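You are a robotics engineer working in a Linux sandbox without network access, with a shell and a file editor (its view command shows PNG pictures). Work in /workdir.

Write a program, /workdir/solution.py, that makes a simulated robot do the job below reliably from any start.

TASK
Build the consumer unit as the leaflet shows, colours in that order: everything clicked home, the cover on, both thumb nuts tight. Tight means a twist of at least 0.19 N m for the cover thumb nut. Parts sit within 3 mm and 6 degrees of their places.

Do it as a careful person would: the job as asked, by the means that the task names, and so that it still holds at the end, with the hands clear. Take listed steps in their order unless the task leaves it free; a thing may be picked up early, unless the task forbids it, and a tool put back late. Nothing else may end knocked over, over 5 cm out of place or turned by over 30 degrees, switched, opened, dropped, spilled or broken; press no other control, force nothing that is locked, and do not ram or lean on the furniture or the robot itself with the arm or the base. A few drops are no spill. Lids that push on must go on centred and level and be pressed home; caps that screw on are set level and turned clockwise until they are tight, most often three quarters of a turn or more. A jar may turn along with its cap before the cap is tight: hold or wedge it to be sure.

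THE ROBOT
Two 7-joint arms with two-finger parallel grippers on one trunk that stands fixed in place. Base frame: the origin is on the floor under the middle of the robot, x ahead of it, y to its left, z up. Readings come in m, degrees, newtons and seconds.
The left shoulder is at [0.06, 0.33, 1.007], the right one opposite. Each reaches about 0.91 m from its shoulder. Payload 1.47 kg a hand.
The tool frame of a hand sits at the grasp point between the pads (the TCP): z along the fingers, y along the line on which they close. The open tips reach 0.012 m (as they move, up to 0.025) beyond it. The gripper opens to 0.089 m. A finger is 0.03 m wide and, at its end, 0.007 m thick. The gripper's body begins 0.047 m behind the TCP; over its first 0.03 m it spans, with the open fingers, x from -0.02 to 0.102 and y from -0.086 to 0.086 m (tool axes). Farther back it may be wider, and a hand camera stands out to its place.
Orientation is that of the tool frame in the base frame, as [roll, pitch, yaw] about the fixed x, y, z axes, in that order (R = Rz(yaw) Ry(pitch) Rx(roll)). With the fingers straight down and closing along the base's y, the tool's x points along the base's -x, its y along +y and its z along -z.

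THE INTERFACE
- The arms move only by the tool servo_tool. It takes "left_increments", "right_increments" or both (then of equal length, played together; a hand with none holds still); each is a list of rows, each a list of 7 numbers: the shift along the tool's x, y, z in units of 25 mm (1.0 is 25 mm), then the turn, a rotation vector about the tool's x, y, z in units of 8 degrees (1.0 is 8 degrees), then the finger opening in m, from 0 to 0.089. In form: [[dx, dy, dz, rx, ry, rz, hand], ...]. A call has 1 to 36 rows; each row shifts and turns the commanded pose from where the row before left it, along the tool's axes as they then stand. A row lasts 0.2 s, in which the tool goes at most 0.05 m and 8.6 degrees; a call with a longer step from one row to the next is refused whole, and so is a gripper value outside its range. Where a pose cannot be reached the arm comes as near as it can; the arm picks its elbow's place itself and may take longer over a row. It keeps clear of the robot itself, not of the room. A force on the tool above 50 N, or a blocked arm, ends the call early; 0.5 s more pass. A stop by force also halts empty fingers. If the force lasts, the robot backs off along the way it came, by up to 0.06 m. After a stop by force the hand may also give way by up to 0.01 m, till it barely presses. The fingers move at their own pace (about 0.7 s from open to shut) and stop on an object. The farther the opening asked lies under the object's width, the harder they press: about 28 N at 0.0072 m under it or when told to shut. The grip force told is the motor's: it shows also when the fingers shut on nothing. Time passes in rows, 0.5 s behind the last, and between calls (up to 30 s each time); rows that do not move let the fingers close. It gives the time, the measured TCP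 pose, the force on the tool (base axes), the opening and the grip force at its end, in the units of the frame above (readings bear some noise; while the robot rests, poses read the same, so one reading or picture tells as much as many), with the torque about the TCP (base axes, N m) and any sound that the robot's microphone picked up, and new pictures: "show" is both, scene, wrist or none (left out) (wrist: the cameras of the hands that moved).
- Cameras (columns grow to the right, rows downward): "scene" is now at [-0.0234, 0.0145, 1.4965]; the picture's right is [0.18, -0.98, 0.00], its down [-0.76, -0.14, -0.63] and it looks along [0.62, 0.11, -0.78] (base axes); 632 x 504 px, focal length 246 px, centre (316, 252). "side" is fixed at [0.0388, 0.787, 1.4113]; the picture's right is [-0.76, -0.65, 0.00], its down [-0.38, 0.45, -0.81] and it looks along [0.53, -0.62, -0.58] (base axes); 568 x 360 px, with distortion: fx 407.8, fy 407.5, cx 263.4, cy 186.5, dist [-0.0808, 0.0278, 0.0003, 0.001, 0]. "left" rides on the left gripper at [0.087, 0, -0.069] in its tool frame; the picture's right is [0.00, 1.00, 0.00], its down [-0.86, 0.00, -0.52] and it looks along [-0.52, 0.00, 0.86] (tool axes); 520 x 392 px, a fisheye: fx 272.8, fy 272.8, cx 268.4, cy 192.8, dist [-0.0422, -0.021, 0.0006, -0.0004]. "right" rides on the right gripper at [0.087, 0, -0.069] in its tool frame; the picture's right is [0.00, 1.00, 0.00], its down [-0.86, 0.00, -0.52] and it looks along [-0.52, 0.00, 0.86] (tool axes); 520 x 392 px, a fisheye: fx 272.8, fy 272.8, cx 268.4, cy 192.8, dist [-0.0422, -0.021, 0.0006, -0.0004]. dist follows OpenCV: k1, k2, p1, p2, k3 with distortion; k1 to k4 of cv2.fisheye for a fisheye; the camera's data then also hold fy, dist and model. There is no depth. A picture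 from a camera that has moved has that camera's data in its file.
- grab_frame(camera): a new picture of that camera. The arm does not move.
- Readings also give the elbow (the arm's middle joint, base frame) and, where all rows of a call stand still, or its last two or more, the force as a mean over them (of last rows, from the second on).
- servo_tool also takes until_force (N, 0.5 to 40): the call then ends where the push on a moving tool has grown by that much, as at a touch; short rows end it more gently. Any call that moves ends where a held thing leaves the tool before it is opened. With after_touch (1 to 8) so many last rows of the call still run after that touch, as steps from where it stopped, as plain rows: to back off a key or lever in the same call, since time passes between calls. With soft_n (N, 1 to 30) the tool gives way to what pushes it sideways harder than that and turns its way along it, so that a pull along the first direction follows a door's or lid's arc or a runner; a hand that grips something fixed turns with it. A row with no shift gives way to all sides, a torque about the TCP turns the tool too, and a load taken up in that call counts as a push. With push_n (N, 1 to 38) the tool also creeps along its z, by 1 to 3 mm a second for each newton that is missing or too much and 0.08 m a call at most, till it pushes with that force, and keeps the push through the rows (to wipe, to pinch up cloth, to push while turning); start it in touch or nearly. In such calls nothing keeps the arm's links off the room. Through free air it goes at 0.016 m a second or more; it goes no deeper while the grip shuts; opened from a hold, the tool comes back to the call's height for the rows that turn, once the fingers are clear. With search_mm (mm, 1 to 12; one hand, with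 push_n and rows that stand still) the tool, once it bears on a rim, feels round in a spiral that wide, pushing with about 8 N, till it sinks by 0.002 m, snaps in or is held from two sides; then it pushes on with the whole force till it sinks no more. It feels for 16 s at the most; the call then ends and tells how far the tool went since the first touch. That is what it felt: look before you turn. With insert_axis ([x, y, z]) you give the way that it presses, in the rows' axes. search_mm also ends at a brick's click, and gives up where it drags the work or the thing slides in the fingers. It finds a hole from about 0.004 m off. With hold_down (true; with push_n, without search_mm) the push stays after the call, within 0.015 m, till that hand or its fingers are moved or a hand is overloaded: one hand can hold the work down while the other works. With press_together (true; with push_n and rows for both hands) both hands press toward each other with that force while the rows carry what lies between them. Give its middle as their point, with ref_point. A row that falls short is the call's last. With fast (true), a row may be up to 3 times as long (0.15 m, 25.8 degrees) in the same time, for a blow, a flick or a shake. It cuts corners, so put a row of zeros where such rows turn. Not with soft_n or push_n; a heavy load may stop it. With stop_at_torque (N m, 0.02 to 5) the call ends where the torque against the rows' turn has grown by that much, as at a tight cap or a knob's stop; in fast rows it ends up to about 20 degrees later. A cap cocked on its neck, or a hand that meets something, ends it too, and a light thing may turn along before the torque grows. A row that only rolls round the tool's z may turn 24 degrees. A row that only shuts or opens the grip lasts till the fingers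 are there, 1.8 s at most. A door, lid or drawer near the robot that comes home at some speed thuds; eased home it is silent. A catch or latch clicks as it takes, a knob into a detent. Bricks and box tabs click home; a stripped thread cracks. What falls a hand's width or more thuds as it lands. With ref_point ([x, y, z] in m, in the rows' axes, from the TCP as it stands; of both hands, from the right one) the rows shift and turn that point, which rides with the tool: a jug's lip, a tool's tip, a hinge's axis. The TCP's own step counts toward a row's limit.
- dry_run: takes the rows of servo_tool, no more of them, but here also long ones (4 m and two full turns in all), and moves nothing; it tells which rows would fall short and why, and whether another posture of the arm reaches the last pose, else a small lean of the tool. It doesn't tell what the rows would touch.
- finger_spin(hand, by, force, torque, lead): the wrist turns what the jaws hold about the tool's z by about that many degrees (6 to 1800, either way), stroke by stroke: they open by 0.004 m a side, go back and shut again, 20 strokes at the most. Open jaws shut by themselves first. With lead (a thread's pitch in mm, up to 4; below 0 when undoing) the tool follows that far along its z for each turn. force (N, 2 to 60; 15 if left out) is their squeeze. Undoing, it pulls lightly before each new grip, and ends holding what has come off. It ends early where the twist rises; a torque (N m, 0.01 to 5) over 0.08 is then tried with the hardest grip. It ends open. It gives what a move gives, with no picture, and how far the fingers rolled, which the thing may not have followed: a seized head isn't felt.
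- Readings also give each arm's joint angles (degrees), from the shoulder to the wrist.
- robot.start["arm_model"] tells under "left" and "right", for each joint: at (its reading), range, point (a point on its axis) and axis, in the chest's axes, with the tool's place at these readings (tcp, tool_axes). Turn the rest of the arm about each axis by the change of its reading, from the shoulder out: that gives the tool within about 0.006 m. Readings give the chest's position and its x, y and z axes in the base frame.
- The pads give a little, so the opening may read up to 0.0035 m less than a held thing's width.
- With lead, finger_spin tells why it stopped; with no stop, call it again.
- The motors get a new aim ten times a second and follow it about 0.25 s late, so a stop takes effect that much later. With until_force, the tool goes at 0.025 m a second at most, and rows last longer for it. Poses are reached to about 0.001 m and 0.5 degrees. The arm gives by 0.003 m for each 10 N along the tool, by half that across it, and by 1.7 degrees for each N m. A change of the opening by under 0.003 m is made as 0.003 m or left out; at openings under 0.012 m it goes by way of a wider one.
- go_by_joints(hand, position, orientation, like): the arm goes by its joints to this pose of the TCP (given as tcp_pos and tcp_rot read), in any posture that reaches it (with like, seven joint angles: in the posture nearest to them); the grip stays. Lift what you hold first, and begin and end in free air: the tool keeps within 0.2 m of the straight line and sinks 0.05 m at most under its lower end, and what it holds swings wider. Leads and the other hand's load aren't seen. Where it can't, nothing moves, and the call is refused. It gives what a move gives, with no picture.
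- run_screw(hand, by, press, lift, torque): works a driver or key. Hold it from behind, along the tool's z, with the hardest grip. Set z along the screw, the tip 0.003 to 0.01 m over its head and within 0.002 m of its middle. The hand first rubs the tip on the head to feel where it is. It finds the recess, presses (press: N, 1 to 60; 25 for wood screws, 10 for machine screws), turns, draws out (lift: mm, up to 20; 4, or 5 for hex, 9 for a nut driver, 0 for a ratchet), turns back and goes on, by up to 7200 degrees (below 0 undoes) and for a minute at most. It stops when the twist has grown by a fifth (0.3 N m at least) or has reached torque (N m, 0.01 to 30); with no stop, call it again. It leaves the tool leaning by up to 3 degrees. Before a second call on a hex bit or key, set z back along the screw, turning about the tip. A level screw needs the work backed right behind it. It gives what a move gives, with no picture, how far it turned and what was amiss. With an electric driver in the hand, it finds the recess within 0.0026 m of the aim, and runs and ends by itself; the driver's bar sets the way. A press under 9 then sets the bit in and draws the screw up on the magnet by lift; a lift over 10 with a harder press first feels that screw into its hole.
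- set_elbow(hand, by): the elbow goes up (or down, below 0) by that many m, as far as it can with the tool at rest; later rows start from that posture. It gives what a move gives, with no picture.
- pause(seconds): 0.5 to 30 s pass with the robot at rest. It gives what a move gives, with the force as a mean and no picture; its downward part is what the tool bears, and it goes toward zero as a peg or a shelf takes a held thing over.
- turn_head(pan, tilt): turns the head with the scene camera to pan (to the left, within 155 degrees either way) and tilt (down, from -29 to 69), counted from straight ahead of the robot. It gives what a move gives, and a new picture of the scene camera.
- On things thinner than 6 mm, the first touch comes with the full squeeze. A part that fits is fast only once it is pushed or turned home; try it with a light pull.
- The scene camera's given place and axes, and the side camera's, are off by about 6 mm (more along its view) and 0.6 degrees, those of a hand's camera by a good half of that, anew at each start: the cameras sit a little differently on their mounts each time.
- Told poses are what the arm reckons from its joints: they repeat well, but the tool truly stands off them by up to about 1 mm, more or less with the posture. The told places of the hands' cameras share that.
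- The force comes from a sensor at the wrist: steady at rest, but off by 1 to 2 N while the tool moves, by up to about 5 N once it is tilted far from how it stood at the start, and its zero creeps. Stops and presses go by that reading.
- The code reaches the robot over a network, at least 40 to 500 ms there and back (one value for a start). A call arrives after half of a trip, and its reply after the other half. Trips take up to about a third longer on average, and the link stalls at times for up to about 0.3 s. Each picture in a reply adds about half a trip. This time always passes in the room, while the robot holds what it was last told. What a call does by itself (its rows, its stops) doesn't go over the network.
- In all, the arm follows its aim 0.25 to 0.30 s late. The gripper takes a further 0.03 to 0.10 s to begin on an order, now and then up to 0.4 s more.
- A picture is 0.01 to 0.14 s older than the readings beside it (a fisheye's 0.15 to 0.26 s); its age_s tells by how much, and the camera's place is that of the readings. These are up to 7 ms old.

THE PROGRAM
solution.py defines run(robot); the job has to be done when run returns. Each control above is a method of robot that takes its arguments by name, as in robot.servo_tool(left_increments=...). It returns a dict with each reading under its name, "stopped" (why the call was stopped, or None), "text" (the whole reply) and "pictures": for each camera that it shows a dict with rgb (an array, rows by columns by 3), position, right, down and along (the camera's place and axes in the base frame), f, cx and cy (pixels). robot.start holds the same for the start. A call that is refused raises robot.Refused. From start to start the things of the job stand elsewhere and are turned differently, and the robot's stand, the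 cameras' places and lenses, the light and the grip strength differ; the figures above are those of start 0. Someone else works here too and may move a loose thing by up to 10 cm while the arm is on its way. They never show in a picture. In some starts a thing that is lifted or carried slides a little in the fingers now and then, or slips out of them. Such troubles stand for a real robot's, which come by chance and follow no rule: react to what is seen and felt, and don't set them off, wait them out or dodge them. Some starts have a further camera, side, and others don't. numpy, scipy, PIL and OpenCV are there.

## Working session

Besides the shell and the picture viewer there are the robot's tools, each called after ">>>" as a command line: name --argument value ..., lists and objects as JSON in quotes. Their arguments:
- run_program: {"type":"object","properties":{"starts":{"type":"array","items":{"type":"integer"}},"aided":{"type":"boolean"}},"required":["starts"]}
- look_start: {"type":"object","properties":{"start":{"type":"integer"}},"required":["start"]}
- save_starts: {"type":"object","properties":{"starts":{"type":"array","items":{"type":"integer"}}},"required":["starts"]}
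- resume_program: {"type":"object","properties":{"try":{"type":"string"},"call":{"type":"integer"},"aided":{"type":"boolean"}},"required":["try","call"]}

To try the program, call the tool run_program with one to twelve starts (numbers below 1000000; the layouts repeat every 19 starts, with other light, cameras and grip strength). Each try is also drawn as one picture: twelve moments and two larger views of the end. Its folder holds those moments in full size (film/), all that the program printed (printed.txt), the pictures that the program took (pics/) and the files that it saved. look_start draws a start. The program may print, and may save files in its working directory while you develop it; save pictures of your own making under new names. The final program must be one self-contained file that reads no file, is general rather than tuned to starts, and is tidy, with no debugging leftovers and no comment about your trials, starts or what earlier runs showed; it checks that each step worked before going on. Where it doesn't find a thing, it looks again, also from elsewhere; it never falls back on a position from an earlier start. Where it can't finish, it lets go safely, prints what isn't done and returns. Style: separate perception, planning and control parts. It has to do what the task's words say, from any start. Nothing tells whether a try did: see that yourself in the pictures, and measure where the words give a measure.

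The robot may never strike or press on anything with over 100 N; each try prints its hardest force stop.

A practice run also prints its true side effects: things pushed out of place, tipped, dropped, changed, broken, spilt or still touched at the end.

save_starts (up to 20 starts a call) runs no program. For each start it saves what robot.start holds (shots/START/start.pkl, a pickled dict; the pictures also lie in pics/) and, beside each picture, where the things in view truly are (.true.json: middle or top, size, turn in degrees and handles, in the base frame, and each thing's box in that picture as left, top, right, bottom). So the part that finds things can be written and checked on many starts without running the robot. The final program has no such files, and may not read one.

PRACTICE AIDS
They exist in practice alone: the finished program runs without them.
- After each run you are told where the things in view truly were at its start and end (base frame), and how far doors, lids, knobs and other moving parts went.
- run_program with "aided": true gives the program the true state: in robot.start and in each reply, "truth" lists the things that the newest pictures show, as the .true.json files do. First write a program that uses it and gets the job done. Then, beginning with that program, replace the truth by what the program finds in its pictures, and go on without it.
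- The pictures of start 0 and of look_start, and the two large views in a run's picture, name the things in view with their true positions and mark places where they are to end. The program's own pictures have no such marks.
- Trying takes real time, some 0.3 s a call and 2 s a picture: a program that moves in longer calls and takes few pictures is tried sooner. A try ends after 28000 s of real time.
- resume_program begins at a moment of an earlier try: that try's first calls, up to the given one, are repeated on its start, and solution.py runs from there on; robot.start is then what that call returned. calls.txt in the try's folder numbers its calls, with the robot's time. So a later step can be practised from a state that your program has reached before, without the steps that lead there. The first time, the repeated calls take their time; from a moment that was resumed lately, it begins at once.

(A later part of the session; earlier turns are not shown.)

```bash
cd /workdir && ls && ls src dev && wc -l src/* && cat src/a_geometry.py src/b_parts.py
```

```text
data
dev
pics
runs
shots
solution.py
src
start0
v
dev:
ba.py
base.py
cam.py
e1.py
e2.py
e3.py
e4.py
e5.py
e6.py
e7.py
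e8.py
e9.py
fit.py
fitbase.py
fitparts.py
kin.py
lib.py
sheet.py
up.py

src:
a_geometry.py
b_parts.py
c_vision.py
d_search.py
e_scene.py
  177 src/a_geometry.py
  191 src/b_parts.py
  271 src/c_vision.py
  165 src/d_search.py
  129 src/e_scene.py
  933 total
"""Assembles a consumer unit with a two-armed robot.

The file has five parts: geometry and part models, perception, planning, control, and the job itself.
Lengths are in millimetres, angles in degrees and poses are 4 x 4 matrices in the robot's base frame.
"""
import itertools
from dataclasses import dataclass, field
from functools import lru_cache

import cv2
import numpy as np
from scipy.spatial.transform import Rotation

# ======================================================================================================
# Geometry
# ======================================================================================================

X, Y, Z = np.eye(3)


def shift(x=0.0, y=0.0, z=0.0):
    pose = np.eye(4)
    pose[:3, 3] = x, y, z
    return pose


def turn(axis, degrees=1.0):
    pose = np.eye(4)
    pose[:3, :3] = Rotation.from_rotvec(np.asarray(axis, float) * degrees, degrees=True).as_matrix()
    return pose


def nudge(values):
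    """The pose given by a shift (first three values) and a rotation vector (last three)."""
    return shift(*values[:3]) @ turn(values[3:])


def pose_from(position, axes):
    """A pose from a position and nearly orthogonal axes (columns)."""
    u, _, vt = np.linalg.svd(axes)
    pose = shift(*position)
    pose[:3, :3] = u @ vt
    return pose


def invert(pose):
    return np.linalg.inv(pose)


def carry(pose, points):
    """Points given in the frame of a pose, in the frame that the pose is given in."""
    return points @ np.swapaxes(pose[..., :3, :3], -1, -2) + pose[..., None, :3, 3]


def unit(vectors):
    return vectors / (np.linalg.norm(vectors, axis=-1, keepdims=True) + 1e-12)


def rotation_vector(pose):
    return Rotation.from_matrix(pose[..., :3, :3]).as_rotvec(degrees=True)


def apart(a, b):
    """Distance and angle between two poses."""
    between = invert(a) @ b
    return np.linalg.norm(between[:3, 3]), np.linalg.norm(rotation_vector(between))


def spun(pose, degrees):
    """A pose turned about the vertical through its own origin."""
    return shift(*pose[:3, 3]) @ turn(Z, degrees) @ shift(*-pose[:3, 3]) @ pose


def grid(*axes):
    return np.stack(np.meshgrid(*axes, indexing='ij'), -1).reshape(-1, len(axes))


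class Solid:
    """A convex solid of one colour between two parallel polygons with matching corners."""

    def __init__(self, lower, upper, colour):
        self.lower, self.upper, self.colour = np.array(lower, float), np.array(upper, float), colour
        self.corners = np.vstack([self.lower, self.upper])
        self.centre = self.corners.mean(0)
        self.radius = np.linalg.norm(self.corners - self.centre, axis=1).max()
        rim = np.roll(self.lower, -1, 0) - self.lower
        cap = np.cross(rim[0], rim[1])
        normals = unit(np.vstack([np.cross(rim, self.upper - self.lower), cap, cap]))
        anchors = np.vstack([self.lower, self.lower[0], self.upper[0]])
        self.normals = normals * np.sign(((anchors - self.centre) * normals).sum(1))[:, None]
        self.offsets = (self.normals * anchors).sum(1)

    def moved(self, pose):
        return Solid(carry(pose, self.lower), carry(pose, self.upper), self.colour)

    def edges(self):
        pairs = [(ring, np.roll(ring, -1, 0)) for ring in (self.lower, self.upper)] + [(self.lower, self.upper)]
        return [edge for starts, ends in pairs for edge in zip(starts, ends)]

    def contains(self, points, margin=0.0):
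        return (points @ self.normals.T < self.offsets + margin).all(-1)

    def cast(self, origins, rays):
        """Distance along each ray to the solid (infinite where it misses) and the normal there."""
        speed = self.normals @ rays.T
        speed[np.abs(speed) < 1e-9] = 1e-9
        reach = (self.offsets[:, None] - self.normals @ np.atleast_2d(origins).T) / speed
        entering = np.where(speed < 0, reach, -np.inf)
        entry, leave = entering.max(0), np.where(speed > 0, reach, np.inf).min(0)
        return np.where((entry < leave) & (entry > 0), entry, np.inf), self.normals[entering.argmax(0)]


def box(xs, ys, zs, colour):
    """A box from its three ranges; a single number stands for the range from minus that to plus that."""
    (x0, x1), (y0, y1) = ((-r, r) if np.isscalar(r) else r for r in (xs, ys))
    return Solid(*([(x0, y0, z), (x1, y0, z), (x1, y1, z), (x0, y1, z)] for z in zs), colour)


def drum(radii, zs, colour, at=(0, 0)):
    """An upright cylinder, or a cone's frustum if two radii are given."""
    angles = np.arange(16) * np.pi / 8
    circle = np.c_[np.cos(angles), np.sin(angles)] * 1.013
    rings = [np.c_[circle * r + at, np.full(16, z)] for r, z in zip(np.broadcast_to(radii, 2), zs)]
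    return Solid(*rings, colour)


def frame_of(outer, inner, zs, colour):
    """Four boxes round a rectangular opening; both rectangles are given as (x0, x1, y0, y1)."""
    (x0, x1, y0, y1), (u0, u1, v0, v1) = outer, inner
    return [box((x0, x1), (y0, v0), zs, colour), box((x0, x1), (v1, y1), zs, colour),
            box((x0, u0), (y0, y1), zs, colour), box((u1, x1), (y0, y1), zs, colour)]


class Shape:
    """A union of solids."""

    def __init__(self, solids):
        self.solids = solids
        self.corners = np.vstack([solid.corners for solid in solids])
        self.centre = (self.corners.min(0) + self.corners.max(0)) / 2
        self.radius = np.linalg.norm(self.corners - self.centre, axis=1).max()

    @lru_cache(maxsize=None)
    def edge_samples(self, spacing):
        """Points on the edges and the edges' directions there."""
        points, directions = [], []
        for start, end in (edge for solid in self.solids for edge in solid.edges()):
            length = np.linalg.norm(end - start)
            if length > 0.8:
                count = max(1, round(length / spacing))
                points.append(start + np.outer((np.arange(count) + 0.5) / count, end - start))
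                directions.append(np.tile((end - start) / length, (count, 1)))
        return np.vstack(points), np.vstack(directions)

    def contains(self, points, margin=0.0):
        return np.any([solid.contains(points, margin) for solid in self.solids], 0)

    def cast(self, origin, rays):
        """Distance, colour and normal of the first surface on each ray from one origin."""
        depth, colour, normal = np.full(len(rays), np.inf), np.zeros(len(rays), int), np.zeros((len(rays), 3))
        near = rays_towards(self, origin, rays)
        near_rays = rays[near]
        for solid in self.solids if len(near) else ():
            aimed = near[rays_towards(solid, origin, near_rays)]
            distance, facing = solid.cast(origin, rays[aimed])
            first = distance < depth[aimed] - 1e-6
            hit = aimed[first]
            depth[hit], colour[hit], normal[hit] = distance[first], solid.colour, facing[first]
        return depth, colour, normal


def rays_towards(body, origin, rays):
    """Indices of the rays that meet a body's bounding sphere."""
    offset = body.centre - origin
    beyond = offset @ offset - body.radius ** 2
    return np.flatnonzero(rays @ offset > np.sqrt(beyond)) if beyond > 0 else np.arange(len(rays))


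# ======================================================================================================
# Part models. Each has its origin in the middle of its underside. Seen from the robot, the fitted unit
# has x to the right and y away.
# ======================================================================================================

(TABLE, WHITE, GREY, DARK, BLACK, SHADOW, RED, ORANGE, BRASS, YELLOW, LIME, GREEN, BLUE, PURPLE,
 COPPER) = range(15)

WAY_PITCH, RAIL_Y, FLOOR_Z, COVER_TOP = 18.0, -12.0, 7.6, 68.5
GROMMET_Z, BAR_Z, MODULE_Z, COVER_Z, BLANK_Z = 0.8, 7.6, 14.5, 26.4, 60.5
SHOULDER_Z, NOSE_Z, NOSE_Y = 49.5, 67.5, 22.4
GROMMET_HOLES = (-30.0, -75.0), (40.0, -75.0)
NEUTRAL_SEAT, EARTH_SEAT = (-78.0, 62.0), (28.0, 62.0)
STUDS = (-120.0, -72.0), (120.0, 66.0)
STUD_TOP = 78.5


def base_shape():
    solids = [box(145, 95, (0, FLOOR_Z), WHITE), *frame_of((-145, 145, -95, 95), (-142, 142, -92, 92), (0, 26), WHITE),
              box(117.3, (-29.5, 5.5), (FLOOR_Z, 18.5), GREY), box(115, (-20.8, -11.2), (18.5, 19), COPPER)]
    for side in (-1, 1):
        solids += [box(sorted((117.3 * side, 123.8 * side)), (-32, 8), (FLOOR_Z, 31), GREY),
                   box(sorted((145 * side, 163 * side)), 14, (0, 3), GREY)]
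    for x, y in (NEUTRAL_SEAT, EARTH_SEAT):
        solids += frame_of((x - 43, x + 43, y - 10.4, y + 10.4), (x - 40.2, x + 40.2, y - 7.5, y + 7.5),
                           (FLOOR_Z, 13), WHITE)
    for stud in STUDS:
        solids += [drum(6, (FLOOR_Z, 65.5), WHITE, stud), drum(2, (65.5, STUD_TOP), BRASS, stud)]
    return Shape(solids + [drum(9.6, (FLOOR_Z, FLOOR_Z + 0.1), SHADOW, hole) for hole in GROMMET_HOLES])


def cover_shape():
    outline = (-145, 145, -95, 95)
    return Shape(frame_of(outline, (-117.3, 117.3, -34.7, 11.2), (39, 42), WHITE)
                 + frame_of(outline, (-142, 142, -92, 92), (0, 42), WHITE)
                 + [drum(3, (42, 42.1), SHADOW, stud) for stud in STUDS])


def module_shape(width, colour, toggle):
    half = width / 2
    solids = [box(half, 41, (5.5, SHOULDER_Z), WHITE), box(half, (17.7, 41), (0, SHOULDER_Z), WHITE),
              box(half, (-41, -17.7), (0, SHOULDER_Z), WHITE), box(half - 0.3, NOSE_Y, (SHOULDER_Z, NOSE_Z), colour),
              box(half - 1.3, (8.3, 18.3), (NOSE_Z, NOSE_Z + 0.1), WHITE)]
    if toggle:
        return Shape(solids + [box(half - 2.8, (-14.5, -7.5), (NOSE_Z, 77), BLACK)])
    return Shape(solids + [box(6, (-14.5, -7.5), (NOSE_Z, NOSE_Z + 0.1), GREEN)])


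def bar_shape(colour):
    return Shape([box(40, 7, (0, 14), colour), box(37, 4.5, (14, 22.5), BRASS)])


def grommet_shape():
    return Shape([drum(9.3, (0, 7), BLACK), drum(13.4, (7, 15.5), BLACK), drum((13.4, 7), (15.5, 22), BLACK)])


def nut_shape():
    return Shape([drum(11.8, (0, 14), BRASS), drum(2.4, (14, 14.1), SHADOW)])


def blank_shape():
    return Shape([box(8.5, 22.2, (0, 8), GREY), box(8.6, 25.7, (8, 10), GREY), box(6.75, 13.5, (10, 19.8), GREY)])


def leaflet_shape():
    """The leaflet's stand, a leaning board on a floor flap, with the origin in the middle of its front edge."""
    ends = [[(x, 0, 0), (x, 4, 0), (x, 145, 265), (x, 141, 265)] for x in (-210, 210)]
    return Shape([Solid(*ends, WHITE), box(210, (0, 195), (0, 2), WHITE)])


def finger_reach(opening):
    """How far the fingertips reach beyond the grasp point; the fingers swing on 55 mm links."""
    return np.sqrt(55 ** 2 - (opening / 2 - 8) ** 2) - 29.1


@lru_cache(maxsize=64)
def finger_shape(opening, margin=0.0):
    """Both fingers with their links, in the tool frame."""
    tip, half, solids = finger_reach(opening), opening / 2, []
    for side in (-1, 1):
        def across(inner, outer):
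            return sorted((side * (inner - margin), side * (outer + margin)))
        solids += [box(15 + margin, across(half, half + 7), (tip - 14 - margin, tip + margin), BLACK),
                   box(16 + margin, across(half, half + 12.5), (tip - 42, tip - 14 + margin), BLACK)]
        rings = [[(x * (17 + margin), y, z) for x, y in zip((-1, 1, 1, -1), np.repeat(across(half, half + out), 2))]
                 for z, out in ((tip - 53, 49), (tip - 36, 16))]
        solids += [Solid(*rings, BLACK), box(17 + margin, across(min(half, 20), half + 49), (-70, tip - 53), BLACK)]
    return Shape(solids)


@dataclass(eq=False)
class Hold:
    """Two opposite faces that the pads can take, given as the box between them and the axis across them."""
    axis: int
    low: tuple
    high: tuple
    final: bool = False     # whether the part may be fitted by it
    cost: float = 0.0


@dataclass(eq=False)
class Kind:
    """What is known of a sort of part beforehand."""
    name: str
    shape: Shape
    holds: tuple = ()
    symmetry: int = 360     # the turn about its own z that leaves it the same; 0 if it is round
    tilts: tuple = ()       # the turns from upright into the other ways in which it can lie

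    def __post_init__(self):
        self.rests = []
        for tilt in (np.eye(4), *self.tilts):
            x, y, _ = carry(tilt, self.shape.centre)[0] * (tilt[2, 2] < 0.5)
            self.rests.append(shift(-x, -y, -carry(tilt, self.shape.corners)[:, 2].min()) @ tilt)


@dataclass(eq=False)
class Thing:
    """A part, or the leaflet, and where it is believed to be."""
    kind: Kind
    pose: np.ndarray = None
    fitted: bool = False

    def cast(self, origin, rays):
        local = invert(self.pose)
        return self.kind.shape.cast(local[:3, :3] @ origin + local[:3, 3], rays @ local[:3, :3].T)

    @property
    def centre(self):
        return carry(self.pose, self.kind.shape.centre)[0]

    @property
    def rest(self):
        """The index of the rest of its kind that it lies in."""
        return int(np.argmax([rest[2, :3] @ self.pose[2, :3] for rest in self.kind.rests]))


def module_kind(name, width, colour, toggle=True):
    half = width / 2
    holds = (Hold(1, (-half, -NOSE_Y, SHOULDER_Z), (half, NOSE_Y, NOSE_Z), final=True),
             Hold(1, (-half, -41, 15), (half, 41, SHOULDER_Z), cost=0.3),
             Hold(0, (-half, -22, 30), (half, 22, NOSE_Z), cost=0.3),
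             Hold(2, (-half, 24, 0), (half, 41, SHOULDER_Z), cost=1.5),
             Hold(2, (-half, -41, 0), (half, -24, SHOULDER_Z), cost=1.5))
    return Kind(name, module_shape(width, colour, toggle), holds, tilts=(turn(Y, 90), turn(Y, -90)))


def bar_kind(name, colour):
    holds = (Hold(1, (-22, -7, 0), (22, 7, 14), final=True),
             Hold(0, (-40, -7, 0), (40, 7, 14), final=True, cost=0.5),
             Hold(2, (-22, -4.5, 0), (22, 4.5, 23)))
    return Kind(name, bar_shape(colour), holds, 180, (turn(X, 90),))


BASE = Kind('base', base_shape())
LEAFLET = Kind('leaflet', leaflet_shape())
COVER = Kind('cover', cover_shape(), (Hold(0, (117.3, -28, 12), (145, 8, 42), final=True),
                                      Hold(0, (-145, -28, 12), (-117.3, 8, 42)),
                                      Hold(1, (-16, -95, 12), (16, -34.7, 42))))
MAIN_SWITCH = module_kind('main switch', 35.3, RED)
SURGE = module_kind('surge module', 17.6, ORANGE, toggle=False)
EARTH_LEAKAGE = module_kind('earth leakage module', 35.3, DARK)
PURPLE_BREAKER = module_kind('purple breaker', 17.6, PURPLE)
BLUE_BREAKER = module_kind('blue breaker', 17.6, BLUE)
YELLOW_BREAKER = module_kind('yellow breaker', 17.6, YELLOW)
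GREEN_BREAKER = module_kind('green breaker', 17.6, GREEN)
NEUTRAL_BAR = bar_kind('neutral bar', BLUE)
EARTH_BAR = bar_kind('earth bar', LIME)
GROMMET = Kind('cable grommet', grommet_shape(), (Hold(1, (-6, -13.4, 7), (6, 13.4, 15.5), final=True),), 0)
NUT = Kind('thumb nut', nut_shape(), (Hold(1, (-6, -11.6, 1), (6, 11.6, 14), final=True),), 0)
BLANK = Kind('blanking plate', blank_shape(), (Hold(1, (-6.75, -13.5, 10), (6.75, 13.5, 19.8), final=True),
                                               Hold(0, (-8.6, -20, 0), (8.6, 20, 10), cost=0.3),
                                               Hold(1, (-8.6, -25.7, 6), (8.6, 25.7, 10), cost=1.0)), 180)
MODULES = (MAIN_SWITCH, SURGE, EARTH_LEAKAGE, PURPLE_BREAKER, BLUE_BREAKER, YELLOW_BREAKER, GREEN_BREAKER)


def way(number, height):
    return shift(WAY_PITCH * (number - 7), RAIL_Y, height)


# The leaflet's steps in their order: each part and its place in the frame of the base.
BUILD = (*((GROMMET, shift(*hole, GROMMET_Z)) for hole in GROMMET_HOLES),
         (NEUTRAL_BAR, shift(*NEUTRAL_SEAT, BAR_Z)), (EARTH_BAR, shift(*EARTH_SEAT, BAR_Z)),
         (MAIN_SWITCH, way(1.5, MODULE_Z)), (SURGE, way(3, MODULE_Z)), (EARTH_LEAKAGE, way(4.5, MODULE_Z)),
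         (PURPLE_BREAKER, way(6, MODULE_Z)), (PURPLE_BREAKER, way(7, MODULE_Z)), (BLUE_BREAKER, way(8, MODULE_Z)),
         (YELLOW_BREAKER, way(9, MODULE_Z)), (GREEN_BREAKER, way(10, MODULE_Z)), (GREEN_BREAKER, way(11, MODULE_Z)),
         (COVER, shift(z=COVER_Z)),
         *((NUT, shift(*stud, COVER_TOP)) for stud in STUDS),
         (BLANK, way(12, BLANK_Z)), (BLANK, way(13, BLANK_Z)))
```

```bash
cd /workdir && cat src/c_vision.py
```

```text
# ======================================================================================================
# Perception: pictures, colours, and fitting models to them
# ======================================================================================================

CAMERA_ON_TOOL = pose_from([87, 0, -69], np.array([[0, 1, 0], [-0.8561, 0, -0.5168], [-0.5168, 0, 0.8561]]).T)

# For each colour: log(red / green), log(blue / green), their spread along and across that direction,
# and its brightness as a share of white: the least on a side face, the least on a top face, the most.
PALETTE = np.array([
    [0.20, -0.19, 0.065, 0.030, 0.22, 0.22, 0.80],    # table
    [0.01, -0.01, 0.040, 0.030, 0.30, 0.62, 1.50],    # white
    [-0.02, 0.04, 0.030, 0.025, 0.25, 0.45, 0.95],    # grey
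    [-0.01, 0.05, 0.045, 0.040, 0.08, 0.22, 0.46],    # dark
    [-0.01, 0.03, 0.045, 0.040, 0.00, 0.00, 0.32],    # black
    [0.10, -0.08, 0.090, 0.060, 0.00, 0.00, 0.27],    # shadow
    [0.88, -0.05, 0.200, 0.080, 0.20, 0.45, 1.20],    # red
    [0.46, -0.75, 0.150, 0.070, 0.35, 0.65, 1.40],    # orange
    [0.19, -0.61, 0.100, 0.045, 0.30, 0.55, 1.40],    # brass
    [0.15, -0.97, 0.170, 0.045, 0.35, 0.55, 1.40],    # yellow
    [-0.45, -0.65, 0.140, 0.065, 0.12, 0.55, 1.20],   # lime
    [-0.54, -0.44, 0.150, 0.060, 0.20, 0.35, 0.85],   # green
    [-0.37, 0.51, 0.130, 0.065, 0.18, 0.45, 1.20],    # blue
    [0.32, 0.56, 0.140, 0.055, 0.20, 0.40, 1.10],     # purple
    [0.50, -0.40, 0.110, 0.045, 0.45, 0.50, 1.30],    # copper
], np.float32)


def colour_features(rgb):
    """Chroma and brightness of white-balanced pixels."""
    logs = np.log(rgb + 0.06)
    return logs[..., 0] - logs[..., 1], logs[..., 2] - logs[..., 1], rgb.max(-1)


def likeness(features, colour, on_top=False):
    """How well pixels go with a colour (one, or one for each pixel), from 0 to 1."""
    red, blue, brightness = features
    mid_red, mid_blue, along, across, side_low, top_low, high = np.moveaxis(PALETTE[colour], -1, 0)
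    low = top_low if on_top else side_low
    hue = np.arctan2(mid_blue, mid_red)
    red, blue = red - mid_red, blue - mid_blue
    misfit = (((red * np.cos(hue) + blue * np.sin(hue)) / along) ** 2
              + ((blue * np.cos(hue) - red * np.sin(hue)) / across) ** 2
              + ((brightness - np.clip(brightness, low, high)) / 0.05) ** 2)
    return 1 / (1 + (misfit / 5) ** 2)


def unlike(first, second):
    """Whether two colours can be told apart."""
    def typical(colour):
        return PALETTE[colour, 0], PALETTE[colour, 1], PALETTE[colour, 5:].mean(-1)
    return np.maximum(likeness(typical(first), second), likeness(typical(second), first)) < 0.4


def white_of(rgb):
    """The mean of a picture's brightest neutral pixels that are not burnt out."""
    pixels = rgb[::3, ::3].reshape(-1, 3).astype(np.float32)
    pixels = pixels[pixels.max(1) < 250]
    darkest = pixels.min(1)
    low, high = np.percentile(darkest, [95, 99])
    return pixels[(darkest >= low) & (darkest <= high)].mean(0)


def sample(image, pixels):
    """An image's values at pixel positions of any array shape."""
    flat = np.nan_to_num(pixels.reshape(-1, 2)).astype(np.float32)
    padded = np.resize(flat, (-(-len(flat) // 1024), 1024, 2)) if len(flat) else np.zeros((1, 1, 2), np.float32)
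    values = cv2.remap(image, padded, None, cv2.INTER_LINEAR)
    return values.reshape(-1, *image.shape[2:])[:len(flat)].reshape(pixels.shape[:-1] + image.shape[2:])


class Camera:
    """A hand's fisheye camera: its lens, the error of its mount and its colour cast."""

    def __init__(self, pictures):
        first = pictures[0]
        self.focus, self.middle = np.array([first['f'], first['fy']]), np.array([first['cx'], first['cy']])
        angles = np.linspace(0, 1.3, 1301)
        self.lens = angles, angles * (1 + sum(k * angles ** (2 * i + 2) for i, k in enumerate(first['dist'])))
        self.mount = np.eye(4)
        cast = np.median([white / white.mean() for white in (white_of(p['rgb']) for p in pictures)], 0)
        self.cast = cast.astype(np.float32)
        rows, columns = np.indices(first['rgb'].shape[:2])
        self.field = ((np.hypot(columns - self.middle[0], rows - self.middle[1]) < 252)
                      & (rows > 2) & (rows < 335) & (columns > 2) & (columns < columns.max() - 2))

    def pixels(self, points):
        radius = np.hypot(points[..., 0], points[..., 1]) + 1e-9
        scale = np.interp(np.arctan2(radius, points[..., 2]), *self.lens, right=9) / radius
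        return points[..., :2] * scale[..., None] * self.focus + self.middle

    def rays(self, pixels):
        flat = (pixels - self.middle) / self.focus
        radius = np.hypot(flat[..., 0], flat[..., 1]) + 1e-9
        angle = np.interp(radius, *self.lens[::-1])
        return np.concatenate([flat * (np.sin(angle) / radius)[..., None], np.cos(angle)[..., None]], -1)


class View:
    """One picture of a hand's camera, taken with the fingers at some opening."""

    def __init__(self, camera, picture, opening):
        self.camera = camera
        axes = np.array([picture['right'], picture['down'], picture['along']]).T
        self.told = pose_from(np.array(picture['position']) * 1000, axes)
        self.tool = self.told @ invert(CAMERA_ON_TOOL)
        rgb = cv2.GaussianBlur(picture['rgb'].astype(np.float32), (0, 0), 0.6) / camera.cast
        darkest = rgb.min(-1)[camera.field]
        red, blue, _ = colour_features(rgb[camera.field] / 200)
        brown = rgb[camera.field][(red > 0.1) & (blue < -0.08), 1]
        table_white = 1.9 * np.median(brown) if len(brown) > 5000 else 0
        self.rgb = rgb / np.float32(max(np.percentile(darkest, 97), table_white))
        self.clear = self.clear_of_fingers(max(0, round(opening)))

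    def clear_of_fingers(self, opening):
        """The mask of the pixels that show the room."""
        eye = invert(self.tool) @ self.pose
        height, width = self.camera.field.shape
        pixels = grid(np.arange(0, height, 2.0), np.arange(0, width, 2.0))[:, ::-1] + 0.5
        depth = finger_shape(opening, 1.0).cast(eye[:3, 3], self.camera.rays(pixels) @ eye[:3, :3].T)[0]
        free = np.isinf(depth).reshape(-(-height // 2), -1).repeat(2, 0).repeat(2, 1)[:height, :width]
        return (free & self.camera.field).astype(np.float32)

    @property
    def pose(self):
        return self.told @ self.camera.mount

    @property
    def eye(self):
        return self.pose[:3, 3]

    def pixels(self, points):
        pose = self.pose
        return self.camera.pixels((points - pose[:3, 3]) @ pose[:3, :3])

    def rays(self, pixels):
        return self.camera.rays(pixels) @ self.pose[:3, :3].T

    def shows(self, pixels):
        return sample(self.clear, pixels) > 0.99

    def features(self, pixels):
        return colour_features(sample(self.rgb, pixels))

    def render(self, things, pixels):
        """Distance, colour, normal and index of the thing that each pixel should show; -1 for the table."""
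        rays, eye = self.rays(pixels), self.eye
        depth, colour = np.full(len(rays), np.inf), np.full(len(rays), TABLE)
        normal, owner = np.zeros((len(rays), 3)), np.full(len(rays), -1)
        for index, thing in enumerate(things):
            distance, seen, facing = thing.cast(eye, rays)
            first = distance < depth
            depth[first], colour[first], normal[first], owner[first] = distance[first], seen[first], facing[first], index
        return depth, colour, normal, owner


class Contour:
    """The edges of a thing that a view should show, with the colours expected on their two sides."""

    def __init__(self, view, thing, others):
        self.view = view
        points, directions = thing.kind.shape.edge_samples(max(1.5, thing.kind.shape.radius / 35))
        self.points, self.directions = points, directions
        pixels, normals, stretch = self.project(thing.pose)
        usable = view.shows(pixels + 2 * normals) & view.shows(pixels - 2 * normals) & (stretch > 0.3)
        points, directions, pixels, normals = (a[usable] for a in (points, directions, pixels, normals))
        sides = np.concatenate([pixels - 0.35 * normals, pixels + 0.35 * normals])
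        depth, colour, facing, owner = (a.reshape(2, len(points), *a.shape[1:])
                                        for a in view.render([thing, *others], sides))
        distance = np.linalg.norm(carry(thing.pose, points) - view.eye, axis=1)
        touching = (owner == 0) & (np.abs(depth - distance) < 2)
        in_front = (depth < distance - 2).any(0)
        creased = (colour[0] != colour[1]) | ((facing[0] * facing[1]).sum(1) < 0.7) | ~touching.all(0)
        keep = touching.any(0) & ~in_front & creased
        self.points, self.directions, self.colours = points[keep], directions[keep], colour[:, keep]
        wide = np.concatenate([pixels[keep] - 1.8 * normals[keep], pixels[keep] + 1.8 * normals[keep]])
        broad = (view.render([thing, *others], wide)[1].reshape(2, -1) == self.colours).all(0)
        self.contrasting = broad & unlike(*self.colours)

    def project(self, pose):
        """Pixels of the edge points, the edges' normals there, and how little the edges are foreshortened."""
        world = carry(pose, self.points)
        pixels = self.view.pixels(world)
        step = self.view.pixels(world + 0.1 * self.directions @ pose[:3, :3].T) - pixels
        scale = 10 * np.linalg.norm(world - self.view.eye, axis=1) / self.view.camera.focus[0]
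        return pixels, unit(step)[:, ::-1] * [-1, 1], np.linalg.norm(step, axis=1) * scale

    def by_colour(self, pixels, normals, reach):
        """Offsets along the normals at which the expected change of colour is seen, and its strength."""
        steps = np.arange(-reach - 2, reach + 2.01, 0.5)
        line = pixels[:, None] + steps[:, None] * normals[:, None]
        features = self.view.features(line)
        lead = likeness(features, self.colours[0][:, None]) - likeness(features, self.colours[1][:, None])
        total = np.cumsum(np.pad(lead * self.view.shows(line), ((0, 0), (1, 0))), 1)
        change = ((total[:, 4:-5] - total[:, :-9]) - (total[:, 9:] - total[:, 5:-4])) / 8
        best = (change * (1 - 0.3 * (steps[4:-4] / reach) ** 2)).argmax(1)
        return steps[4:-4][best], np.maximum(change[np.arange(len(best)), best], 0) * self.contrasting

    def by_gradient(self, pixels, normals, reach):
        """Offsets along the normals at which the picture has an edge, and its strength."""
        steps = np.arange(-reach - 1, reach + 1.01, 0.5)
        line = pixels[:, None] + steps[:, None] * normals[:, None]
        along = normals[:, None, ::-1] * [1, -1]
        profile = sum(sample(self.view.rgb, line + k * along) for k in (-1, 0, 1)) / 3
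        slope = np.linalg.norm(profile[:, 2:] - profile[:, :-2], axis=2)
        before, middle, after = slope[:, :-2], slope[:, 1:-1], slope[:, 2:]
        peaks = ((middle >= before) & (middle > after)) * middle * np.exp(-(steps[2:-2] / reach) ** 2)
        rows, best = np.arange(len(pixels)), peaks.argmax(1)
        low, top, high = before[rows, best], middle[rows, best], after[rows, best]
        offsets = steps[2:-2][best] + np.clip(0.25 * (low - high) / (low - 2 * top + high - 1e-9), -0.5, 0.5)
        return offsets, np.clip((top - 0.025) / 0.12, 0, 1) * (peaks[rows, best] > 0)

    def support(self, pose):
        """For each edge point between unlike colours, whether the picture shows that edge there."""
        pixels, normals, _ = self.project(pose)
        return (self.by_colour(pixels, normals, 1.5)[1] > 0.2)[self.contrasting]


COARSE = ((Contour.by_colour, 10), (Contour.by_colour, 6), (Contour.by_colour, 4))
FINE = ((Contour.by_colour, 3), (Contour.by_gradient, 2), (Contour.by_gradient, 1.5))


def fit(thing, views, others, apply, spread, stages):
    """Adjusts some values till the thing's edges lie on those of the pictures, and returns the contours.

    apply(values) moves the thing (or the cameras); spread tells how far from zero each value may well be.
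    """
    values, stiffness = np.zeros(len(spread)), 1 / np.square(spread)
    for number, (measure, reach) in enumerate(stages):
        apply(values)
        if number % 2 == 0:
            contours = [c for c in (Contour(view, thing, others) for view in views) if len(c.points)]
        if not contours:
            return []
        projected = [contour.project(thing.pose)[:2] for contour in contours]
        offsets, weights = map(np.concatenate, zip(*(measure(c, *p, reach) for c, p in zip(contours, projected))))
        pixels, normals = map(np.concatenate, zip(*projected))

        def travel(trial):
            apply(trial)
            moved = np.concatenate([c.view.pixels(carry(thing.pose, c.points)) for c in contours])
            return ((moved - pixels) * normals).sum(1)

        slopes = np.stack([travel(values + 0.01 * step) / 0.01 for step in np.eye(len(values))], 1)
        change = np.zeros(len(values))
        for tolerance in (1.0, 0.5, 0.3, 0.25):
            robust = weights / (1 + ((offsets - slopes @ change) / (tolerance * reach)) ** 2)
            change = np.linalg.solve((slopes.T * robust) @ slopes + np.diag(stiffness),
                                     (slopes.T * robust) @ offsets - stiffness * values)
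        values = values + change
    apply(values)
    return contours


def support(contours, pose):
    """The share of a thing's expected edges that the pictures show, and their number."""
    seen = np.concatenate([contour.support(pose) for contour in contours] + [np.zeros(0, bool)])
    return seen.sum() / max(len(seen), 1), len(seen)


def fit_standing(thing, views, others, stages, spread=(10, 10, 10)):
    """Fits a thing's place and turn at its present height; returns its support."""
    start, middle = thing.pose, thing.centre
    spins_freely = not thing.kind.symmetry and thing.rest == 0

    def apply(values):
        thing.pose = shift(*middle) @ shift(*values[:2]) @ turn(Z, values[2]) @ shift(*-middle) @ start

    contours = fit(thing, views, others, apply, [*spread[:2], 1e-3 if spins_freely else spread[2]], stages)
    return support(contours, thing.pose)
```

```bash
cd /workdir && cat src/d_search.py src/e_scene.py
```

```text
# ======================================================================================================
# Perception: finding things
# ======================================================================================================

WORK_AREA = np.array([[330.0, -680.0], [1010.0, 720.0]])


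@lru_cache(maxsize=None)
def template(kind, rest):
    """What a kind looks like from above: layers of (height, colour, points), and points round its foot."""
    shape = Shape([solid.moved(kind.rests[rest]) for solid in kind.shape.solids])
    spacing, gap = max(1.5, shape.radius / 40), max(4.0, shape.radius / 12)
    low, high = shape.corners.min(0) - 2 * gap, shape.corners.max(0) + 2 * gap
    xs, ys = (np.arange(low[i], high[i], spacing) for i in (0, 1))
    spots, sky = grid(xs, ys), 1e5 * Z
    rays = unit(np.c_[spots, np.zeros(len(spots))] - sky)
    depth, colour, _ = shape.cast(sky, rays)
    covered = np.isfinite(depth)
    height = (sky + rays * np.where(covered, depth, 0)[:, None])[:, 2]
    band = np.round(height / max(5, shape.radius / 10))
    layers = []
    for key in np.unique(np.c_[band, colour][covered], axis=0):
        members = covered & (band == key[0]) & (colour == key[1])
        if members.sum() > 5 and height[members].mean() < 100:
            layers.append((height[members].mean(), int(key[1]), spots[members]))
    outside = cv2.distanceTransform((~covered).reshape(len(xs), -1).astype(np.uint8), cv2.DIST_L2, 3) * spacing
    return layers, spots[(outside.ravel() > gap) & (outside.ravel() < 2 * gap)]


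def best_views(views, point, count):
    """The views that show a point most plainly."""
    def merit(view):
        offset = view.eye - point
        around = point + np.array([[0, 0, 0], [25, 0, 0], [-25, 0, 0], [0, 25, 0], [0, -25, 0]])
        return view.shows(view.pixels(around)).mean() * offset[2] / np.linalg.norm(offset) ** 2.5
    return [view for view in sorted(views, key=merit, reverse=True)[:count] if merit(view) > 0]


class Search:
    """Looks in some views for things that those known so far do not explain."""

    def __init__(self, views, known, level):
        self.views, self.known, self.level = views, [], level
        self.depth, self.explained = {}, {}
        for view in views:
            self.depth[view] = np.full(view.clear[::2, ::2].shape, 1e4, np.float32)
            self.explained[view] = likeness(colour_features(view.rgb), TABLE).astype(np.float32)
        for thing in known:
            self.add(thing)

    def add(self, thing):
        self.known.append(thing)
        for view in self.views:
            depth = self.depth[view]
            pixels = grid(*map(np.arange, depth.shape))[:, ::-1] * 2 + 0.5
            distance = thing.cast(view.eye, view.rays(pixels))[0].reshape(depth.shape)
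            np.minimum(depth, distance, out=depth, casting='unsafe')
            grown = cv2.dilate(np.isfinite(distance).astype(np.uint8), np.ones((3, 3), np.uint8))
            covered = cv2.resize(grown, view.clear.shape[::-1], interpolation=cv2.INTER_NEAREST) > 0
            features = colour_features(view.rgb[covered])
            colours = {solid.colour for solid in thing.kind.shape.solids}
            fits = np.max([likeness(features, colour) for colour in colours], 0)
            self.explained[view][covered] = np.maximum(self.explained[view][covered], fits)

    def looks(self, views, points):
        """For each view: the pixels of some points, and how plainly it shows them (zero if hidden)."""
        for view in views:
            offset, pixels = view.eye - points, view.pixels(points)
            distance = np.linalg.norm(offset, axis=1)
            plain = view.shows(pixels) & (distance < sample(self.depth[view], (pixels - 0.5) / 2) + 4)
            yield view, pixels, plain * (np.maximum(offset[:, 2], 0) / distance) ** 3 * (300 / distance) ** 2

    def evidence(self, views, points, colour):
        """How much better a colour at each point explains the views than what is known, from -1 to 1."""
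        total, weight = np.zeros(len(points)), np.full(len(points), 0.1)
        for view, pixels, plain in self.looks(views, points):
            seen = plain > 0
            gain = likeness(view.features(pixels[seen]), colour, True) - sample(self.explained[view], pixels[seen])
            total[seen] += plain[seen] * gain
            weight += plain
        return total / weight

    def vacancy(self, views, points):
        """How surely some view sees past each point, from 0 to 1; a half where none shows it."""
        best, seen = np.zeros(len(points)), np.zeros(len(points), bool)
        for view, pixels, plain in self.looks(views, points):
            best = np.maximum(best, (plain > 0) * sample(self.explained[view], pixels))
            seen |= plain > 0
        return np.where(seen, best, 0.5)

    def lattice(self, area, step):
        xs, ys = (np.arange(area[0][i], area[1][i], step) for i in (0, 1))
        return grid(xs, ys), (len(xs), len(ys))

    def table_outline(self):
        """The corners of the convex region that has the table's colour."""
        spots, size = self.lattice(WORK_AREA + [[-60, -150], [0, 150]], 4)
        total, weight = np.zeros(len(spots)), np.full(len(spots), 1e-3)
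        for view, pixels, plain in self.looks(self.views, np.c_[spots, np.full(len(spots), self.level)]):
            total += plain * likeness(view.features(pixels), TABLE)
            weight += plain
        brown = (total / weight > 0.6).reshape(size).astype(np.uint8)
        brown = cv2.morphologyEx(brown, cv2.MORPH_OPEN, np.ones((9, 9), np.uint8))
        _, labels, stats, _ = cv2.connectedComponentsWithStats(brown)
        large = (stats[labels, cv2.CC_STAT_AREA] > 1500) & (brown > 0)
        return cv2.convexHull(spots[large.ravel()].astype(np.float32))[:, 0]

    def seeds(self, kind, rest, area, count):
        """Places where a kind's telling colour shows up unexplained at the right height."""
        height, colour, _ = max(template(kind, rest)[0], key=lambda layer: (layer[1] != WHITE, len(layer[2])))
        spots, size = self.lattice(area, 4)
        points = np.c_[spots, np.full(len(spots), self.level + height)]
        gain = np.maximum(self.evidence(self.views, points, colour), 0).reshape(size)
        spot = cv2.GaussianBlur(gain, (0, 0), 1.3) - 1.2 * cv2.GaussianBlur(gain, (0, 0), 8)
        peaks = np.flatnonzero((spot == cv2.dilate(spot, np.ones((11, 11)))) & (spot > 0.08))
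        peaks = peaks[np.argsort(-spot.flat[peaks])[:count]]
        return [(spot.flat[peak], spots[peak]) for peak in peaks]

    def match(self, kind, rest, area, views):
        """The best pose of a kind in one of its rests with its middle in an area, and the score of that."""
        layers, foot = template(kind, rest)
        step = max(2.0, kind.shape.radius / 25)
        half = int(np.linalg.norm(foot, axis=1).max() / step) + 1
        spots, size = self.lattice(area + np.array([[-half * step], [half * step]]), step)
        shares = np.sqrt([len(points) for _, _, points in layers])
        terms = [(self.evidence(views, np.c_[spots, np.full(len(spots), self.level + height)], colour), points, share)
                 for (height, colour, points), share in zip(layers, shares / shares.sum())]
        terms.append((self.vacancy(views, np.c_[spots, np.full(len(spots), self.level)]) - 1, foot, 0.6))
        best = (-np.inf, None)
        for yaw in np.arange(0, 360 if rest else kind.symmetry or 1, 80 / half):
            score, turned = 0, turn(Z, yaw)[:2, :2]
            for values, points, share in terms:
                kernel = np.zeros((2 * half + 1,) * 2, np.float32)
                np.add.at(kernel, tuple(np.round(points @ turned.T / step + half).astype(int).T), share / len(points))
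                score = score + cv2.matchTemplate(values.reshape(size).astype(np.float32), kernel, cv2.TM_CCORR)
            if score.max() > best[0]:
                place = area[0] + step * np.array(np.unravel_index(score.argmax(), score.shape))
                best = score.max(), shift(*place, self.level) @ turn(Z, yaw) @ kind.rests[rest]
        return best

    def find_large(self, kind, area=WORK_AREA):
        """The likeliest pose of a large thing anywhere in an area, and its score."""
        return self.match(kind, 0, area, self.views)

    def find_small(self, kind, area=WORK_AREA):
        """The likeliest pose of a small part in an area that the edges bear out, and its score."""
        candidates = []
        seeds = [(strength, rest, spot) for rest in range(len(kind.rests))
                 for strength, spot in self.seeds(kind, rest, area, 5)]
        for strength, rest, spot in sorted(seeds, key=lambda seed: -seed[0]):
            if candidates and max(c[0] for c in candidates) > 0.6 and strength < 0.6 * max(s[0] for s in seeds):
                break
            views = best_views(self.views, np.append(spot, self.level + 20), 5)
            slack = 0.6 * kind.shape.radius
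            candidates.append((*self.match(kind, rest, np.array([spot - slack, spot + slack]), views), views))
        best = (0, None)
        for score, pose, views in sorted(candidates, key=lambda c: -c[0])[:4]:
            if score > max(best[0], 0.1):
                thing = Thing(kind, pose)
                share, count = fit_standing(thing, views[:4], self.known, COARSE[2:] * 2 + FINE)
                if count > 10 and score * share > best[0]:
                    best = score * share, thing.pose
        return best


# ======================================================================================================
# Perception: what is believed of the whole table
# ======================================================================================================

USUAL_TABLE_HEIGHT = 740.0
SEARCH_ORDER = (*reversed(MODULES), NEUTRAL_BAR, EARTH_BAR, NUT, GROMMET, BLANK)    # what hides others first


def showing(views, thing):
    """The views that show a good part of a large thing."""
    probes = carry(thing.pose, np.array([[x, y, 0] for x in (-60, 60) for y in (0, 60)]))
    return [view for view in views if view.shows(view.pixels(probes)).sum() >= 2]


class Scene:
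    """The table, the base, the leaflet and the parts. A thing's pose is None while it is not known."""

    def __init__(self):
        self.level = USUAL_TABLE_HEIGHT
        self.table = None
        self.base, self.leaflet = Thing(BASE), Thing(LEAFLET)
        self.parts = [Thing(kind) for kind, _ in BUILD]

    def known(self, *left_out):
        things = (self.base, self.leaflet, *self.parts)
        return [thing for thing in things if thing.pose is not None and thing not in left_out]

    def loose(self):
        return [part for part in self.parts if not part.fitted]

    def find_base(self, views):
        """Finds the base roughly, with cameras whose mounts are not yet known."""
        score, pose = Search(views, [], self.level).find_large(BASE)
        self.base.pose = pose if score > 0.15 else None
        return self.base.pose is not None

    def calibrate(self, views):
        """Finds the cameras' mounts, the table's height and the base's pose from many views of the base."""
        base, poses = self.base, []

        def adjust(camera, stages, height_spread):
            mount, start = camera.mount, base.pose

            def apply(values):
                camera.mount = mount @ nudge(values[:6])
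                base.pose = shift(*values[6:9]) @ spun(start, values[9])

            own = showing([view for view in views if view.camera is camera], base)
            contours = fit(base, own, [], apply, [4, 4, 4, 0.5, 0.5, 0.5, 20, 20, height_spread, 5], stages)
            return support(contours, base.pose)[0]

        cameras = list({id(view.camera): view.camera for view in views}.values())
        for camera in cameras:
            adjust(camera, COARSE[:1] * 2 + COARSE * 2 + FINE, 10)
            poses.append(base.pose)
        seen_level = np.mean([pose[2, 3] for pose in poses])
        if abs(seen_level - self.level) > 5:
            self.level = seen_level
        shares = []
        for index, camera in enumerate(cameras):
            base.pose = shift(z=self.level - poses[index][2, 3]) @ poses[index]
            shares.append(adjust(camera, COARSE[1:] + FINE * 2, 1e-4))
            poses[index] = base.pose
        base.pose = pose_from(np.mean(poses, 0)[:3, 3], np.mean(poses, 0)[:3, :3])
        return min(shares) > 0.55

    def find_missing(self, views, area=WORK_AREA):
        """Looks for every thing whose pose is not known."""
        search = Search(views, self.known(), self.level)
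        for thing in (*(part for part in self.parts if part.kind is COVER), self.leaflet):
            if thing.pose is None:
                score, thing.pose = search.find_large(thing.kind, area)
                if score * fit_standing(thing, showing(views, thing), search.known, COARSE[:1] + COARSE + FINE)[0] > 0.15:
                    search.add(thing)
                else:
                    thing.pose = None
        for part in (part for kind in SEARCH_ORDER for part in self.parts if part.kind is kind):
            if part.pose is None:
                score, pose = search.find_small(part.kind, area)
                if score > 0.15:
                    part.pose = pose
                    search.add(part)
        if self.table is None:
            self.table = search.table_outline()

    def track(self, thing, view):
        """Refits a thing that should be in a view. If it is not there, its pose becomes unknown."""
        share, count = fit_standing(thing, [view], self.known(thing), COARSE[1:] + FINE)
        if share < 0.55 or count < 12:
            thing.pose = None
        return thing.pose is not None

    def track_base(self, view):
        """Refits the base as the arm now reckons it; keeps the old pose if too little of it shows."""
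        base, start = self.base, self.base.pose
        others = [thing for thing in self.known(base) if not thing.fitted]
        whole = Thing(Kind('unit', Shape([solid.moved(invert(start) @ thing.pose) for thing in self.known(*others)
                                          for solid in thing.kind.shape.solids])), start)
        share, count = fit_standing(whole, [view], others, FINE, spread=(0.5, 0.5, 0.05))
        if share > 0.6 and count > 60 and apart(start, whole.pose)[0] < 3:
            for thing in self.known(*others):
                thing.pose = whole.pose @ invert(start) @ thing.pose

    def track_in_hand(self, thing, view, grasp):
        """The tool's pose in a held part's frame as a view shows it, or None if the view does not bear it out."""
        tip = shift(z=finger_reach(grasp.width) - 5)

        def apply(values):
            thing.pose = view.tool @ tip @ nudge(values) @ invert(grasp.tool @ tip)

        twist = 0.5 if thing.kind.symmetry else 1e-3
        contours = fit(thing, [view], self.known(thing), apply, [3, 0.3, 3, 0.5, 3, twist], COARSE * 2 + FINE)
        share, count = support(contours, thing.pose)
        return invert(thing.pose) @ view.tool if share > 0.5 and count >= 10 else None

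    def gone(self, view):
        """The loose things that a view should show plainly, but does not."""
        missing = []
        for thing in (part for part in self.loose() if part.pose is not None):
            offset = view.eye - thing.centre
            if offset[2] > 0.55 * np.linalg.norm(offset) and view.shows(view.pixels(thing.centre)):
                contour = Contour(view, thing, self.known(thing))
                pixels, normals, _ = contour.project(thing.pose)
                seen = contour.by_colour(pixels, normals, 5)[1][contour.contrasting] > 0.2
                if len(seen) > 25 and seen.mean() < 0.3:
                    missing.append(thing)
        return missing
```

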